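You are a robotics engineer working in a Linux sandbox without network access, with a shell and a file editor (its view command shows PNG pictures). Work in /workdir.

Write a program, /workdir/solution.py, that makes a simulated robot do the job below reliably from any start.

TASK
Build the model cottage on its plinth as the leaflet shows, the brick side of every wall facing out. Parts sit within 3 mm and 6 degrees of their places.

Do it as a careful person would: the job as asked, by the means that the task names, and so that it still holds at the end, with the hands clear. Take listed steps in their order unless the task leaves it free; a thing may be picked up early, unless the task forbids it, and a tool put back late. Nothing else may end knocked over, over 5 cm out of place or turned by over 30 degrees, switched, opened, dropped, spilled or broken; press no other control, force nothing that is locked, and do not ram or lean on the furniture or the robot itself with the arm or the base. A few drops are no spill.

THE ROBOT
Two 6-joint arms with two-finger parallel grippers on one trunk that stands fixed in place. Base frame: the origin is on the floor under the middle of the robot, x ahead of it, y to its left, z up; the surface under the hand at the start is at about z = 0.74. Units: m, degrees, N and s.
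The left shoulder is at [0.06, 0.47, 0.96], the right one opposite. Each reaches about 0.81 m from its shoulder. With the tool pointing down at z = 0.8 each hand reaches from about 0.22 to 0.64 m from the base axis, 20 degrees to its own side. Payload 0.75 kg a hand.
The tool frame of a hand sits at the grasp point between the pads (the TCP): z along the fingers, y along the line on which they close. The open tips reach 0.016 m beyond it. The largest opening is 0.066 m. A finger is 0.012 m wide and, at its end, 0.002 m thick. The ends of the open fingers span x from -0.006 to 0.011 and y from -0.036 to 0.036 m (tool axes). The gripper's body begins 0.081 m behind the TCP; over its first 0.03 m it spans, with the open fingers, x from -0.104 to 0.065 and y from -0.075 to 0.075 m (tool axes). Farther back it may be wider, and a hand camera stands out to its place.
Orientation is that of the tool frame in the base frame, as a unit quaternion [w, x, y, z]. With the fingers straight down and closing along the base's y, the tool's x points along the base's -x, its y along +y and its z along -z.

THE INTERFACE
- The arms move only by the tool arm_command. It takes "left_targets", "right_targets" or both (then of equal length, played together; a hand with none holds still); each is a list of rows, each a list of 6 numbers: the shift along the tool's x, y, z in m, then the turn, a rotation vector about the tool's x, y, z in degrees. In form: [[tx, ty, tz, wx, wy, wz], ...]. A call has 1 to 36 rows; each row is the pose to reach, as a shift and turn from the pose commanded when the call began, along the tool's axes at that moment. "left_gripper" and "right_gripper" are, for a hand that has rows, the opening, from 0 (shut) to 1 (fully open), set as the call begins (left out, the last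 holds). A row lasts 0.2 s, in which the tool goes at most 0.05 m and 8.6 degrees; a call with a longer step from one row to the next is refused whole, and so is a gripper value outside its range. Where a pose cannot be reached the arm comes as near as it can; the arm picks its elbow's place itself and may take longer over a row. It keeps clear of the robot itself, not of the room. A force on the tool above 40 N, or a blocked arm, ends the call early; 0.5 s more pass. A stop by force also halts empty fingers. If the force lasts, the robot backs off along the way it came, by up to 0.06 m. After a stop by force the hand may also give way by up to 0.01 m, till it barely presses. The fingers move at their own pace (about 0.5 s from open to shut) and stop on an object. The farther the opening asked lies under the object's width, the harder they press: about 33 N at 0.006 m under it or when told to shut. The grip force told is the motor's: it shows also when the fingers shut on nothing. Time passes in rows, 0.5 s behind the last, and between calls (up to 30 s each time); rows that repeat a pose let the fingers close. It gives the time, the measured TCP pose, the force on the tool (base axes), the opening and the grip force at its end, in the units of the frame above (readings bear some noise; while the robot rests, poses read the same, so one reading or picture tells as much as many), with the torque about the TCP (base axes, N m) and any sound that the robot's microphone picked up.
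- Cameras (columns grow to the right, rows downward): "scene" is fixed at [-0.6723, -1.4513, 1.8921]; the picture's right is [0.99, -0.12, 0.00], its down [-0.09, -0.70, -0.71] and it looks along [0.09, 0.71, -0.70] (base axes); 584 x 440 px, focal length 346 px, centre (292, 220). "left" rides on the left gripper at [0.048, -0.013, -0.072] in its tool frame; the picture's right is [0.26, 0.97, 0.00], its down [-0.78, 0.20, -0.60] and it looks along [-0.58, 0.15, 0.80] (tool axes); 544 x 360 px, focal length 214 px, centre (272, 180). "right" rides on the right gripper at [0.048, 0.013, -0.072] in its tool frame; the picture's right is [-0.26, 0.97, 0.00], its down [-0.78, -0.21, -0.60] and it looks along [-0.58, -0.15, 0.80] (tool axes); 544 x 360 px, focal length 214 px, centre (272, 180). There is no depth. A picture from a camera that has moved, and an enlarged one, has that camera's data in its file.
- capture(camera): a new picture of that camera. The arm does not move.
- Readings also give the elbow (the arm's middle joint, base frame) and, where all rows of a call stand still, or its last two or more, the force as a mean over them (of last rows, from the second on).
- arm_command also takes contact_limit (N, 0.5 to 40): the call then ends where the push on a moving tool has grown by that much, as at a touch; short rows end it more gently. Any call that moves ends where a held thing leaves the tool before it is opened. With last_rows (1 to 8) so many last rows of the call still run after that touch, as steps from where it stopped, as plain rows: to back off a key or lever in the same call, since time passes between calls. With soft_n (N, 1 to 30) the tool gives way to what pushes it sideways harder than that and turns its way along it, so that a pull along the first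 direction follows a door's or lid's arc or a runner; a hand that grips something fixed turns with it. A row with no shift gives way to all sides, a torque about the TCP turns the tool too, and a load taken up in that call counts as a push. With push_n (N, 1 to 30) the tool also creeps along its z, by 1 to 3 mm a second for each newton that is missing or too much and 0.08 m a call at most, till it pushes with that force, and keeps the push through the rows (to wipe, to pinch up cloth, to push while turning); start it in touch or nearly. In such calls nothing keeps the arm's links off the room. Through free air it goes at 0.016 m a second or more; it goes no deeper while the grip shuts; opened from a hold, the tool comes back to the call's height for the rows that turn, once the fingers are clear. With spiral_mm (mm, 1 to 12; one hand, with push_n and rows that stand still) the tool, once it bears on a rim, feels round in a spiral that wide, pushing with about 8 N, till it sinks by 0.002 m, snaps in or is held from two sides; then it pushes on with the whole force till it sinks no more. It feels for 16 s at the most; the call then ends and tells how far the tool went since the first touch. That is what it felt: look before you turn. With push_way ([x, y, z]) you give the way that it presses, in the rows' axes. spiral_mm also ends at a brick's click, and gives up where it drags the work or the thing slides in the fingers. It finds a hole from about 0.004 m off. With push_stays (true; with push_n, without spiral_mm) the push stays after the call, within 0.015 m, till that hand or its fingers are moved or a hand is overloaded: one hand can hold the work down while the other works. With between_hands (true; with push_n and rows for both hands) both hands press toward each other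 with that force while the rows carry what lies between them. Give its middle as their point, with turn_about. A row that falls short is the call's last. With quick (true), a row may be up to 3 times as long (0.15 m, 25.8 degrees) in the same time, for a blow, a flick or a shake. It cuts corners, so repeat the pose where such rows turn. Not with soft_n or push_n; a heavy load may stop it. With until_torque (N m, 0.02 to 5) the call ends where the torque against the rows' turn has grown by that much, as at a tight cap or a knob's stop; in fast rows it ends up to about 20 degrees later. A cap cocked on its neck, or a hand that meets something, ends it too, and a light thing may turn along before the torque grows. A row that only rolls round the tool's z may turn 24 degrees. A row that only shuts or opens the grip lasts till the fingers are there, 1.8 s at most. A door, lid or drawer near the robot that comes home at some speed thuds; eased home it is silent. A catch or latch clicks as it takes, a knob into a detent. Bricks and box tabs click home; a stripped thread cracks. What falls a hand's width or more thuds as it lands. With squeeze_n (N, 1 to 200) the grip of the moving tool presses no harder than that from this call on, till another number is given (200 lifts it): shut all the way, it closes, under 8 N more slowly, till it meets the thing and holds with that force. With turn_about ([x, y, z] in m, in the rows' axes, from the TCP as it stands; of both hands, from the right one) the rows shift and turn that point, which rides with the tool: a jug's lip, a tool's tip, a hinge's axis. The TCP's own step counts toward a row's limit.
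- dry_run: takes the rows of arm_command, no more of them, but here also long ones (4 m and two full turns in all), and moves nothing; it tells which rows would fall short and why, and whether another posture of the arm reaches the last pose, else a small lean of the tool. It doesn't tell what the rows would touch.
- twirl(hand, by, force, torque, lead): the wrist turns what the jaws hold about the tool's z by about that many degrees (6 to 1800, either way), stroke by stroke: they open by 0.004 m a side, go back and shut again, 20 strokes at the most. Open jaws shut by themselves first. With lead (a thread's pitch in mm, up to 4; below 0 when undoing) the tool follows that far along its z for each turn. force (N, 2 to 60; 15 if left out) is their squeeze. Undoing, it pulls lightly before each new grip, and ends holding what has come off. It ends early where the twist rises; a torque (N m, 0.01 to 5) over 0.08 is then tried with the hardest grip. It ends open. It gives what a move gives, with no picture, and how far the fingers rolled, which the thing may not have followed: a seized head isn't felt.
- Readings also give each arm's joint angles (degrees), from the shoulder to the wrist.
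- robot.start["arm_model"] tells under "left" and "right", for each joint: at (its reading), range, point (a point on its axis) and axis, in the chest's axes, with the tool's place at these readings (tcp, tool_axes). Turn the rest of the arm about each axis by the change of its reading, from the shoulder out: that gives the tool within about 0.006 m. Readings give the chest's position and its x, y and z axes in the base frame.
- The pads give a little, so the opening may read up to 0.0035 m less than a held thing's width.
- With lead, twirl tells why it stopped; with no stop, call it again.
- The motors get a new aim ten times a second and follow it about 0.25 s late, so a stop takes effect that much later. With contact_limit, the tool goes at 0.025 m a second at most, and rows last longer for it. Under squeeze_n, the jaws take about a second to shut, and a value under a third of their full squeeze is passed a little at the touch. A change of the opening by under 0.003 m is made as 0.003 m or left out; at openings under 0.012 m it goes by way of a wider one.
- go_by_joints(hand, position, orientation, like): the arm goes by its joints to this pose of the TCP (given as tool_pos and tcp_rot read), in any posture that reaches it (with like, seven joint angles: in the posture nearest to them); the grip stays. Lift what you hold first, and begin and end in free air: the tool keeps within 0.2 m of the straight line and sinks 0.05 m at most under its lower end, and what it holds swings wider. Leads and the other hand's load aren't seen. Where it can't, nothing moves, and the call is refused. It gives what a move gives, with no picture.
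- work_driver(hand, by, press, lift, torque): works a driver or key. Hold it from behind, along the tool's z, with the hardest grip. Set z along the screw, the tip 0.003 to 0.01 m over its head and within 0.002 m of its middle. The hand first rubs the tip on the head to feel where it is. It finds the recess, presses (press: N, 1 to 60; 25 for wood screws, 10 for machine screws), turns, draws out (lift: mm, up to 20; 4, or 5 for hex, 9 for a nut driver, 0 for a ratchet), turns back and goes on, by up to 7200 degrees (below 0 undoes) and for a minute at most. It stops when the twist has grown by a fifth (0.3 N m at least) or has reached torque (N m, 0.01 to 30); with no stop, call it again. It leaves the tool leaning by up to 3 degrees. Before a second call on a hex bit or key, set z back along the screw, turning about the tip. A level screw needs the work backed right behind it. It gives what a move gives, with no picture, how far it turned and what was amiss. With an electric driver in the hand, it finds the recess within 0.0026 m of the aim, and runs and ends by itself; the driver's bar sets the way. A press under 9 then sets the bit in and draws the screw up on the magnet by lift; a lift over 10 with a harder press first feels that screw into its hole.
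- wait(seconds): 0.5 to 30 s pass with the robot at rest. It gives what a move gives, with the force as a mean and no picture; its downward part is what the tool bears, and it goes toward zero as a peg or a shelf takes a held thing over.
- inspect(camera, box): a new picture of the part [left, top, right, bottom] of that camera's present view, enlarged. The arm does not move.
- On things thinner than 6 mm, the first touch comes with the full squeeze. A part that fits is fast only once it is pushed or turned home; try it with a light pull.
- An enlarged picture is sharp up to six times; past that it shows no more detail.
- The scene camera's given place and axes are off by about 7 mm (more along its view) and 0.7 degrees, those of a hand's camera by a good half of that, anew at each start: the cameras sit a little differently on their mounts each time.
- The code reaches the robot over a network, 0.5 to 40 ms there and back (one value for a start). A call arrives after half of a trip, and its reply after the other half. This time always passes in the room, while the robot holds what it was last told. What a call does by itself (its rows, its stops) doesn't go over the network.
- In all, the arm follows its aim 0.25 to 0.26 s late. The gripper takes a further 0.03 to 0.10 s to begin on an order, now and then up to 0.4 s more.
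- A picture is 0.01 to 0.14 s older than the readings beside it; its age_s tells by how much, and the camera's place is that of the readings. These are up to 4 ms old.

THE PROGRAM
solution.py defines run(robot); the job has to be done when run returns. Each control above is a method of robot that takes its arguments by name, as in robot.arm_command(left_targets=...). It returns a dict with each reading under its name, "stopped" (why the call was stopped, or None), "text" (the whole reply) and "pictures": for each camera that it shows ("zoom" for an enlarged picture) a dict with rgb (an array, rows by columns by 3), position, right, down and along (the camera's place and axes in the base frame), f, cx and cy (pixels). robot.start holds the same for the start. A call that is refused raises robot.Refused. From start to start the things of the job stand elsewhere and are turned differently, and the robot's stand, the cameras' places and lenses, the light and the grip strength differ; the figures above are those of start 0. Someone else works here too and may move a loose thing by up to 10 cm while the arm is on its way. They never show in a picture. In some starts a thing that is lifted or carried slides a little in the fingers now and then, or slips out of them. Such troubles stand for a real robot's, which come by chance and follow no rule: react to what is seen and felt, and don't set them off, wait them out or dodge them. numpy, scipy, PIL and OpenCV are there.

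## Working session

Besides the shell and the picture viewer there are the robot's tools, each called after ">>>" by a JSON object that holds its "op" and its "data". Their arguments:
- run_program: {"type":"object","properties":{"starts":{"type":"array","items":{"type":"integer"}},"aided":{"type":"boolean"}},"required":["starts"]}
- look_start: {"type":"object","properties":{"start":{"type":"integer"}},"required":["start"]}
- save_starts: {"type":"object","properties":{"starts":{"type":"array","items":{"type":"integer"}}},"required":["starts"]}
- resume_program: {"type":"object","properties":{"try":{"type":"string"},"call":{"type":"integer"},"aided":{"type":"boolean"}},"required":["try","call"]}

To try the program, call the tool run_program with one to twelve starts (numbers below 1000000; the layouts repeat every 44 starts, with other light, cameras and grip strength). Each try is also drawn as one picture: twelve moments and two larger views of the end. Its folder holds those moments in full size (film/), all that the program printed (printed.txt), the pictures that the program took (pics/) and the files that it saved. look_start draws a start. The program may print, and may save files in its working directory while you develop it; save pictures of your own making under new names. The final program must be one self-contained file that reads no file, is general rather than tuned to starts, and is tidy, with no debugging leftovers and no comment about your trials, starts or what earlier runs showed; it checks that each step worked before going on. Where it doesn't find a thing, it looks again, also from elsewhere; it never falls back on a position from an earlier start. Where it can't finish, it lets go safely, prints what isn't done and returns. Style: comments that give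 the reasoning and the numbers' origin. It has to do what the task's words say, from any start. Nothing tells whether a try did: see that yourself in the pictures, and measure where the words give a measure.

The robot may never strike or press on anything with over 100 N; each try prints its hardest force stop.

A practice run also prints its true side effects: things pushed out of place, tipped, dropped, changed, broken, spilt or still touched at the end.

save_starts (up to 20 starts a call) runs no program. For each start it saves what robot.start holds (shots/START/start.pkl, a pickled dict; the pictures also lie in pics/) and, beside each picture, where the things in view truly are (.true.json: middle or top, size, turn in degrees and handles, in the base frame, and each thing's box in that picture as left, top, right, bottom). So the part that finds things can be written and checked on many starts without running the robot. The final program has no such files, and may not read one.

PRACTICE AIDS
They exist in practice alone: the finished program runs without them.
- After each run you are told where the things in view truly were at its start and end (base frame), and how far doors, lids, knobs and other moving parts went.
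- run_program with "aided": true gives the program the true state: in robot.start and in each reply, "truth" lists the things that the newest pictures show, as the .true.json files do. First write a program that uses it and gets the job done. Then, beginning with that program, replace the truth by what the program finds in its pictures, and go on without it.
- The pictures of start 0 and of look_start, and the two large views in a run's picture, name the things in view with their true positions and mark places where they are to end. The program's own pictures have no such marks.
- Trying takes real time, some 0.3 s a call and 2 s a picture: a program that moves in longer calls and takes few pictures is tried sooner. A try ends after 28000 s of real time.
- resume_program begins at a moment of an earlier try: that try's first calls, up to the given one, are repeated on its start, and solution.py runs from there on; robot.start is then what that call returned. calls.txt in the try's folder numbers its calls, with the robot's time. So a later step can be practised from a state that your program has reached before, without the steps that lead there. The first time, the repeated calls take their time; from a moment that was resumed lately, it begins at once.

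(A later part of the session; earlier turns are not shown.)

>>> {"op": "run_program", "data": {"starts": [30,13]}}

```text
start 30: the program crashed; ended at 292 s after 204 calls; force stops 0; side effects: cot pier0 is still touched; picture: runs/019_start30/film.png
truly, at the start (base frame, m): cottage plinth middle [0.428, 0.009, 0.753], turned -82.0 degrees; corner pier middle [0.301, 0.205, 0.794], turned -90.0 degrees; corner pier middle [0.373, 0.205, 0.794], turned -90.0 degrees; corner pier middle [0.445, 0.205, 0.794], turned -90.0 degrees; corner pier middle [0.576, 0.199, 0.783], turned 176.0 degrees; doorway wall middle [0.294, 0.338, 0.786], turned -90.0 degrees; weathered wall middle [0.359, 0.338, 0.786], turned -90.0 degrees; gable wall middle [0.434, 0.338, 0.81], turned -90.0 degrees; gable wall middle [0.509, 0.337, 0.81], turned -90.0 degrees; model door middle [0.332, -0.167, 0.79], turned -93.0 degrees; chimney stack middle [0.324, -0.337, 0.839], turned -93.0 degrees; model lamp post middle [0.329, -0.232, 0.799], turned -93.0 degrees; slate roof middle [0.474, -0.239, 0.784], turned -93.0 degrees; chimney pot middle [0.396, -0.356, 0.76], turned -93.0 degrees; wall parts board middle [0.409, 0.29, 0.755], turned -90.0 degrees; roof parts board middle [0.413, -0.256, 0.753], turned -93.0 degrees
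truly, at the end (base frame, m): cottage plinth middle [0.428, 0.009, 0.753], turned -82.0 degrees; corner pier middle [0.5, -0.045, 0.813], turned 98.0 degrees; corner pier middle [0.373, 0.205, 0.794], turned -90.0 degrees; corner pier middle [0.445, 0.205, 0.794], turned -90.0 degrees; corner pier middle [0.576, 0.199, 0.783], turned 176.0 degrees; doorway wall middle [0.294, 0.338, 0.786], turned -90.0 degrees; weathered wall middle [0.359, 0.338, 0.786], turned -90.0 degrees; gable wall middle [0.434, 0.338, 0.81], turned -90.0 degrees; gable wall middle [0.509, 0.337, 0.81], turned -90.0 degrees; model door middle [0.406, 0.028, 0.79], turned -82.0 degrees; chimney stack middle [0.45, -0.019, 0.84], turned 8.0 degrees; model lamp post middle [0.329, -0.232, 0.799], turned -93.0 degrees; slate roof middle [0.474, -0.239, 0.784], turned -93.0 degrees; cottage leaflet middle [0.705, 0.015, 0.873], turned -90.0 degrees; roof parts board middle [0.413, -0.256, 0.753], turned -93.0 degrees; wall parts board middle [0.409, 0.29, 0.755], turned -90.0 degrees
Traceback (most recent call last):
  File "solution.py", line 36, in run
    names.remove(build(room,names,sites)); sites.pop(0)
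                 ~~~~~^^^^^^^^^^^^^^^^^^
  File "/workdir/src/l_build.py", line 147, in build
    insert(room, name, series[-1][0], sites[0])
    ~~~~~~^^^^^^^^^^^^^^^^^^^^^^^^^^^^^^^^^^^^^
  File "/workdir/src/l_build.py", line 129, in insert
    raise Trouble(f"the {name} does not go into its place")
h_room.Trouble: the pier 1 does not go into its place

start 13: the program crashed; ended at 221 s after 117 calls; force stops 0; side effects: cot pier0 is still touched; picture: runs/019_start13/film.png
truly, at the start (base frame, m): cottage plinth middle [0.405, 0.081, 0.753], turned -93.0 degrees; corner pier middle [0.302, 0.25, 0.794], turned -90.0 degrees; corner pier middle [0.374, 0.25, 0.794], turned -90.0 degrees; corner pier middle [0.446, 0.25, 0.794], turned -90.0 degrees; corner pier middle [0.574, 0.22, 0.783], turned 52.0 degrees; doorway wall middle [0.295, 0.383, 0.786], turned -90.0 degrees; weathered wall middle [0.36, 0.383, 0.786], turned -90.0 degrees; gable wall middle [0.435, 0.383, 0.81], turned -90.0 degrees; gable wall middle [0.51, 0.383, 0.81], turned -90.0 degrees; model door middle [0.34, -0.117, 0.79], turned -97.0 degrees; chimney stack middle [0.319, -0.285, 0.839], turned -97.0 degrees; model lamp post middle [0.332, -0.181, 0.799], turned -97.0 degrees; slate roof middle [0.476, -0.199, 0.784], turned -97.0 degrees; chimney pot middle [0.389, -0.309, 0.76], turned -97.0 degrees; roof parts board middle [0.414, -0.212, 0.753], turned -97.0 degrees; wall parts board middle [0.41, 0.335, 0.755], turned -90.0 degrees
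truly, at the end (base frame, m): cottage plinth middle [0.405, 0.081, 0.753], turned -93.0 degrees; corner pier middle [0.401, -0.026, 1.117], turned 99.0 degrees; corner pier middle [0.374, 0.25, 0.794], turned -90.0 degrees; corner pier middle [0.446, 0.25, 0.794], turned -90.0 degrees; corner pier middle [0.574, 0.22, 0.783], turned 52.0 degrees; doorway wall middle [0.295, 0.383, 0.786], turned -90.0 degrees; weathered wall middle [0.36, 0.383, 0.786], turned -90.0 degrees; gable wall middle [0.435, 0.383, 0.81], turned -90.0 degrees; gable wall middle [0.51, 0.383, 0.81], turned -90.0 degrees; model door middle [0.388, 0.103, 0.79], turned -93.0 degrees; model lamp post middle [0.332, -0.181, 0.799], turned -97.0 degrees; slate roof middle [0.476, -0.199, 0.784], turned -97.0 degrees; roof parts board middle [0.414, -0.212, 0.753], turned -97.0 degrees; cottage leaflet middle [0.706, 0.104, 0.873], turned -90.0 degrees
Traceback (most recent call last):
  File "solution.py", line 36, in run
    names.remove(build(room,names,sites)); sites.pop(0)
                 ~~~~~^^^^^^^^^^^^^^^^^^
  File "/workdir/src/l_build.py", line 146, in build
    hand_over(room, name, giver, take)
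    ~~~~~~~~~^^^^^^^^^^^^^^^^^^^^^^^^^
  File "/workdir/src/l_build.py", line 68, in hand_over
    close_on(room, taker, name, take, SIDES, GRIP_SLACK)
    ~~~~~~~~^^^^^^^^^^^^^^^^^^^^^^^^^^^^^^^^^^^^^^^^^^^^
  File "/workdir/src/l_build.py", line 38, in close_on
    raise Trouble(f"the {side} hand met something on its way to the {name}")
h_room.Trouble: the right hand met something on its way to the pier 1
```

```bash
cd /workdir/runs; cut -c1-230 019_start30/log.txt; echo; cut -c1-230 019_start13/log.txt | tail -12; tail -5 019_start13/calls.txt | cut -c1-300
```

```text
[ 106   10] calib [1.3 0.5 0.6 0.6 0.9 0.6 0.4 0.6 1.  0.6 0.8 0.9 0.5 0.6 1.  0.7]
[ 106   10] plinth off [ 0.    0.    0.41 -0.35  2.27  0.  ]
[ 106   10] plan door [('right', array([ 0.,  0., 47.]), array([-0.26,  0.  , -0.97]))]
[ 111   10]   fit1 door [('r', 0.7, 83)] {'lamp po': 0.0, 'roof bo': 0.64} moved [ 0.32  0.41  0.26  0.79  0.25 -0.4 ]
[ 116   10] close door [ 0.13 -0.16  0.25  0.54  0.59  0.14] [ 1.3  1.2 -1.4]
[ 120   10] lifted door 0.004 [-1.1 -1.5 -2.4]
[ 134   11]   fit2 door [('l', 0.68, 84), ('r', 0.71, 66)] {'plinth': 0.72} moved [-0.45  0.54 -1.87 -0.19 -1.89  0.79]
[ 134   11] hover door 2.65 1.86 [-0.32  0.36 -1.8   0.47 -2.43 15.86]
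[ 142   12]   fit3 door [('l', 0.7, 70), ('r', 0.61, 54)] {'plinth': 0.74} moved [-1.06  0.13 -0.86  0.08 -0.09 -2.73]
[ 142   12] hover door 1.18 1.31 [-1.    0.01 -0.84  0.69  0.86 -3.93]
[ 153   12]   fit4 door [('l', 0.65, 73), ('r', 0.68, 60)] {'plinth': 0.73} moved [ 0.75 -0.42 -0.76  1.06  1.65 -3.37]
[ 153   12] hover door 2.68 1.37 [ 0.83 -0.55 -0.95  1.16  1.99 -3.81]
[ 165   13]   fit5 door [('l', 0.65, 86), ('r', 0.67, 67)] {'plinth': 0.74} moved [-1.    0.41 -0.3   0.13  0.24  2.17]
[ 165   13] hover door 0.88 0.95 [-0.89  0.34  0.03  0.43  0.95  3.05]
[ 168   13] entry [ 0.21  0.05 -0.26 -0.11 -0.13  2.57] [5.4 6.4 4.2]
[ 171   13] seat 0.06057393763352653 0.0 [ 0.57 -0.27 -0.18  1.03  1.52  5.53] [-3.8 -5.2  5.1]
[ 177   13]   fit6 door [('l', 0.75, 83), ('r', 0.58, 83)] {'plinth': 0.73} moved [ 0.86 -0.36 -1.96  1.01  0.82  0.06]
[ 177   13] built door True [ 0.86 -0.36 -1.98  0.89  0.93  0.06]
[ 178   14] plan stack [('right', array([  0.,   0., 141.]), array([ 0.5 ,  0.  , -0.87]))]
[ 188   14]   fit7 stack [('r', 0.73, 248)] {'roof bo': 0.67} moved [-0.29  0.04 -0.89  0.14  0.63 -0.28]
[ 197   14] close stack [-0.13  0.19 -0.27 -0.3  -0.96 -0.14] [-3.7 -4.4 -0.5]
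[ 203   14] lifted stack 0.0211 [-0.5 -0.6 -4.1]
[ 230   15]   fit8 stack [('l', 0.65, 250), ('r', 0.61, 218)] {'plinth': 0.73, 'door': 0.72} moved [ 0.42  0.7   0.77  0.74  2.3  -0.79]
[ 230   15] hover stack 4.67 1.34 [ 0.73  0.33  1.07  2.09  3.71 14.12]
[ 242   16]   fit9 stack [('l', 0.65, 250), ('r', 0.62, 218)] {'plinth': 0.73, 'door': 0.75} moved [ 0.11 -0.26 -0.47 -0.23  0.03  0.15]
[ 242   16] hover stack 1.5 0.67 [ 0.34 -0.27 -0.51  0.03  1.29  0.7 ]
[ 249   16]   fit10 stack [('l', 0.68, 250), ('r', 0.62, 217)] {'plinth': 0.73, 'door': 0.8} moved [ 0.04  0.18  0.19 -0.22  0.03 -0.02]
[ 249   16] hover stack 1.04 0.3 [-0.19  0.21  0.11  0.49 -0.87 -2.06]
[ 252   16] entry [ 0.1  -0.   -0.06  0.98 -0.49  2.67] [0.  1.6 4.5]
[ 255   16] seat 0.20548491615031023 0.0 [ 0.11  0.03  0.13  0.57 -0.46  1.95] [1.9 2.2 1.6]
[ 259   17]   fit11 stack [('l', 0.68, 250), ('r', 0.6, 247)] {'plinth': 0.73, 'door': 0.8} moved [ 0.23  0.07 -1.16 -0.27  0.08  0.15]
[ 259   17] built stack True [ 0.23  0.07 -1.13 -0.17 -0.1   0.15]
[ 261   19] plan pier 1 [('right', array([ 0.,  0., 61.]), array([-0.71,  0.  , -0.71])), ('left', array([ 0.,  0., 10.]), array([-0.  , -0.71,  0.71])), ('right', array([ 0.,  0., 48.]), array([ 0.31, -0.  , -0.95]))]
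[ 273   19]   fit12 pier 1 [('r', 0.61, 194)] {'pier 2': 0.56, 'wall bo': 0.57} moved [-0.11 -0.05 -0.44 -0.33 -0.02 -0.86]
[ 285   19] close pier 1 [-0.15  0.04  0.01 -0.73 -0.04 -0.68] [ 2.9  5.8 -1. ]
[ 292   19] lifted pier 1 0.0232 [-1.4 -2.4 -3.1]
[ 313   20]   fit13 pier 1 [('l', 0.64, 193), ('r', 0.58, 96)] {} moved [-0.57  1.15  1.11 -0.47  2.7  -0.29]
[ 322   20] close pier 1 [ 0.15  0.19  0.    0.39 -0.11 -0.76] [ 5.7 -1.8  2.4]
[ 324   20] both hold [3.7 7.7 2. ] [ 5.6 -4.3  1.5]
[ 344   20]   fit14 pier 1 [('l', 0.62, 183), ('r', 0.73, 114)] {} moved [ 1.56 -0.07  0.21  1.22 -1.01  2.17]
[ 352   20] close pier 1 [ 0.18 -0.08 -0.02  0.62  0.57 -0.22] [3.3 6.6 3.8]
[ 354   20] both hold [-5.1  2.7 -0.4] [4.1 6.9 4. ]
[ 385   21]   fit15 pier 1 [('l', 0.39, 199), ('r', 0.63, 130)] {'plinth': 0.69, 'stack': 0.61, 'door': 0.9} moved [ 0.7   0.24 -0.21 -0.14  0.01  2.02]
[ 385   21] hover pier 1 3.15 1.05 [ 0.95  0.04 -0.43  2.01  2.03 16.32]
[ 394   22]   fit16 pier 1 [('l', 0.66, 221), ('r', 0.71, 130)] {'plinth': 0.71, 'stack': 0.65, 'door': 0.93} moved [ 0.5   0.02  0.49 -0.15  0.79 -2.33]
[ 394   22] hover pier 1 1.78 0.71 [ 0.6  -0.16  0.34  0.43  1.47 -2.54]
[ 403   22]   fit17 pier 1 [('l', 0.63, 221), ('r', 0.7, 130)] {'plinth': 0.7, 'stack': 0.66, 'door': 0.95} moved [-0.01 -0.03  0.08  0.13 -0.11 -0.18]
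[ 403   22] hover pier 1 1.46 0.43 [-0.1   0.42  0.06 -0.96 -0.94 -2.82]
[ 416   23]   fit18 pier 1 [('l', 0.64, 221), ('r', 0.68, 130)] {'plinth': 0.7, 'stack': 0.65, 'door': 0.94} moved [ 0.02 -0.04  0.1  -0.05 -0.01 -0.41]
[ 416   23] hover pier 1 1.35 0.41 [-0.16 -0.36  0.11  0.95 -0.77 -1.49]
[ 424   23]   fit19 pier 1 [('l', 0.64, 223), ('r', 0.66, 130)] {'plinth': 0.69, 'stack': 0.64, 'door': 0.95} moved [-0.01  0.12 -0.07 -0.11  0.1   0.16]
[ 424   23] hover pier 1 2.04 0.48 [ 0.33  0.25  0.24 -1.43  1.2  -1.47]
[ 432   24]   fit20 pier 1 [('l', 0.66, 222), ('r', 0.68, 129)] {'plinth': 0.71, 'stack': 0.65, 'door': 0.91} moved [-0.09 -0.02  0.07 -0.24  0.1   0.1 ]
[ 432   24] hover pier 1 1.77 0.35 [ 0.3   0.03  0.17 -0.62  1.53  3.59]
[ 444   24]   fit21 pier 1 [('l', 0.64, 222), ('r', 0.72, 129)] {'plinth': 0.7, 'stack': 0.65, 'door': 0.91} moved [ 0.09  0.03 -0.16  0.02 -0.17  0.  ]
[ 444   24] hover pier 1 1.14 0.39 [ 0.34  0.13 -0.15 -0.47  0.89  0.51]
[ 447   24] entry [ 0.17 -0.18 -0.22  0.59 -0.26  3.52] [0.5 0.7 1.5]
[ 454   25]   fit22 pier 1 [('l', 0.63, 222), ('r', 0.69, 130)] {'plinth': 0.7, 'stack': 0.64, 'door': 0.95} moved [ 0.11 -0.05  0.06 -0.01 -0.08 -0.19]
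[ 454   25] hover pier 1 0.56 0.43 [ 0.43  0.04 -0.   -0.39  0.28  0.92]
[ 458   25] entry [ 0.31 -0.36 -0.12  0.75 -0.56  3.5 ] [-2.8 -2.8  2.8]

[ 228   18] hover stack 2.35 2.03 [ 0.21  0.1  -2.02  1.39  1.16 12.77]
[ 235   19]   fit8 stack [('l', 0.72, 250), ('r', 0.7, 250)] {'plinth': 0.77, 'door': 0.74} moved [ 0.18  0.08 -0.44 -0.06 -0.29 -0.47]
[ 235   19] hover stack 0.88 0.36 [ 0.14 -0.26 -0.2   0.7  -0.33  0.67]
[ 237   19] entry [ 0.12 -0.   -0.1  -0.31  0.21  1.83] [ 0.5 -1.1  1.3]
[ 240   19] seat 0.1933346038894364 0.0 [ 0.08 -0.04  0.12 -0.33  0.12  0.22] [2.  1.7 1.7]
[ 244   19]   fit9 stack [('l', 0.68, 250), ('r', 0.68, 250)] {'plinth': 0.77, 'door': 0.74} moved [ 0.09  0.12 -0.49 -0.04 -0.26 -0.03]
[ 244   19] built stack True [ 0.09  0.12 -0.49 -0.06 -0.09 -0.03]
[ 246   21] plan pier 1 [('left', array([ 0.,  0., 61.]), array([-0.71,  0.  , -0.71])), ('right', array([ 0.,  0., 10.]), array([ 0.81,  0.  , -0.59]))]
[ 256   21]   fit10 pier 1 [('l', 0.72, 141)] {'pier 2': 0.68, 'wall bo': 0.54} moved [-0.54  0.28 -0.7   0.16  0.97 -0.72]
[ 262   21] close pier 1 [-0.25 -0.07 -0.21 -0.23 -0.42 -0.05] [ 2.5 -5.4 -2. ]
[ 265   21] lifted pier 1 0.0232 [-0.3  1.  -3.4]
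[ 308   23]   fit11 pier 1 [('l', 0.75, 107), ('r', 0.72, 209)] {} moved [-0.51 -0.29 -0.21  3.   -0.86 -0.04]
113 216.8 s arm_command
114 217.7 s arm_command
115 218.6 s arm_command
116 219.5 s arm_command
117 221.1 s arm_command
```

```bash
cd /workdir; ls; ls src dev runs; wc -l src/*.py; cat solution.py
```

```text
dev
pics
runs
shots
solution.py
src
start0
dev:
__pycache__
base.py
devlog.py
mock.py
mont.py
plinth_tex.png
sv.py
t1.py
t10.py
t11.py
t12.py
t13.py
t14.py
t15.py
t16.py
t17.py
t18.py
t19.py
t2.py
t20.py
t21.py
t22.py
t23.py
t24.py
t25.py
t26.py
t27.py
t3.py
t4.py
t5.py
t6.py
t7.py
t8.py
t9.py
truth.py
util.py
world.py

runs:
002_start1
005_start0
006_start0
007_start0
008_start0
009_start0
010_start24
010_start30
011_start24
011_start30
012_start30
013_start0
014_start0
015_start0
016_start0
016_start24
016_start30
017_start0
017_start24
018_start24
018_start3
019_start13
019_start30

src:
__pycache__
a_geometry.py
b_shape.py
c_kit.py
c_robot.py
d_fit.py
e_kinematics.py
f_arm.py
g_plinth.py
h_room.py
i_plan.py
j_look.py
l_build.py
  163 src/a_geometry.py
  113 src/b_shape.py
  276 src/c_kit.py
   38 src/c_robot.py
  258 src/d_fit.py
   71 src/e_kinematics.py
  147 src/f_arm.py
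   32 src/g_plinth.py
  190 src/h_room.py
  212 src/i_plan.py
   91 src/j_look.py
  148 src/l_build.py
 1739 total
import os; os.environ['OMP_NUM_THREADS']='1'
import sys; sys.path.insert(0,'/workdir/dev')
from world import *
from l_build import *
def calib(room,plinth):
    arms=room.arms; corners=np.array(level((-.11,.11),(-.09,.09),0)); SS=[]
    room.places['unknown']=np.eye(4); room.shapes['unknown']=block_shape(box_corners((200,900),(-700,700),(700,915)))
    for side in SIDES: room.go(side,HOME[side])
    for side in SIDES:
        arm=arms[side]; pts=apply(plinth,np.r_[corners*.8,[[0,0,0]]])
        Q,cams,vis=room.viewpoints(side,pts,(.25,.42),room.bodies([OTHER[side]]),(30,90),400,0.03)
        Q=Q[room.visible(side,Q,pts,[]).sum(1)>=4]
        ch=[np.argmin(abs(Q-arm.q).max(1))]
        while len(ch)<8: ch.append(np.argmax(np.min([np.linalg.norm((Q-Q[c])*[2,2,2,1,1.5,.6],axis=1) for c in ch],0)))
        n=0
        while ch:
            c=min(ch,key=lambda c:abs(Q[c]-arm.q).max()); ch.remove(c); room.go(side,Q[c])
            v=arm.picture(apply(plinth,corners*(1.4 if n<2 else 1))); f=sight_plinth(v,arm.tool,plinth,spread(3,15))
            if f.support('plinth')[0]<0.6:
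                f=max((sight_plinth(v,arm.tool,g,spread(5,25)) for g in plinth_guesses(v,arm.tool@arm.mount)),key=lambda f:f.support('plinth')[0])
            if f.support('plinth')[0]>0.58:
                n+=1; SS.append((side,arm.reading,inv(arm.tool@arm.mount)@f.poses['plinth'],f.cov)); plinth,mis=calibrate(arms,SS,plinth)
        room.go(side,HOME[side])
    note('calib',mis.round(1)); del room.places['unknown']
    return plinth
def run(robot):
    start=int(os.getcwd().split('start')[-1]); P,S=true_places(start)
    room=Room(robot); room.places.update(P); room.shapes.update(S)
    plinth=calib(room,P['plinth']); D=plinth@inv(P['plinth']); note('plinth off',change_to(P['plinth'],plinth)/spread(1,1))
    for n in P: room.places[n]=D@P[n]
    for n in P:
        if n not in BASES and n!='outskirts': room.bases[n]='wall board' if kind_of(n) in('pier','gable','doorway wall','weathered wall') else 'roof board'
    for names,sites in STEPS:
        names,sites=list(names),list(sites)
        while names:
            names.remove(build(room,names,sites)); sites.pop(0)
    for side in SIDES: room.go(side,HOME[side])
```

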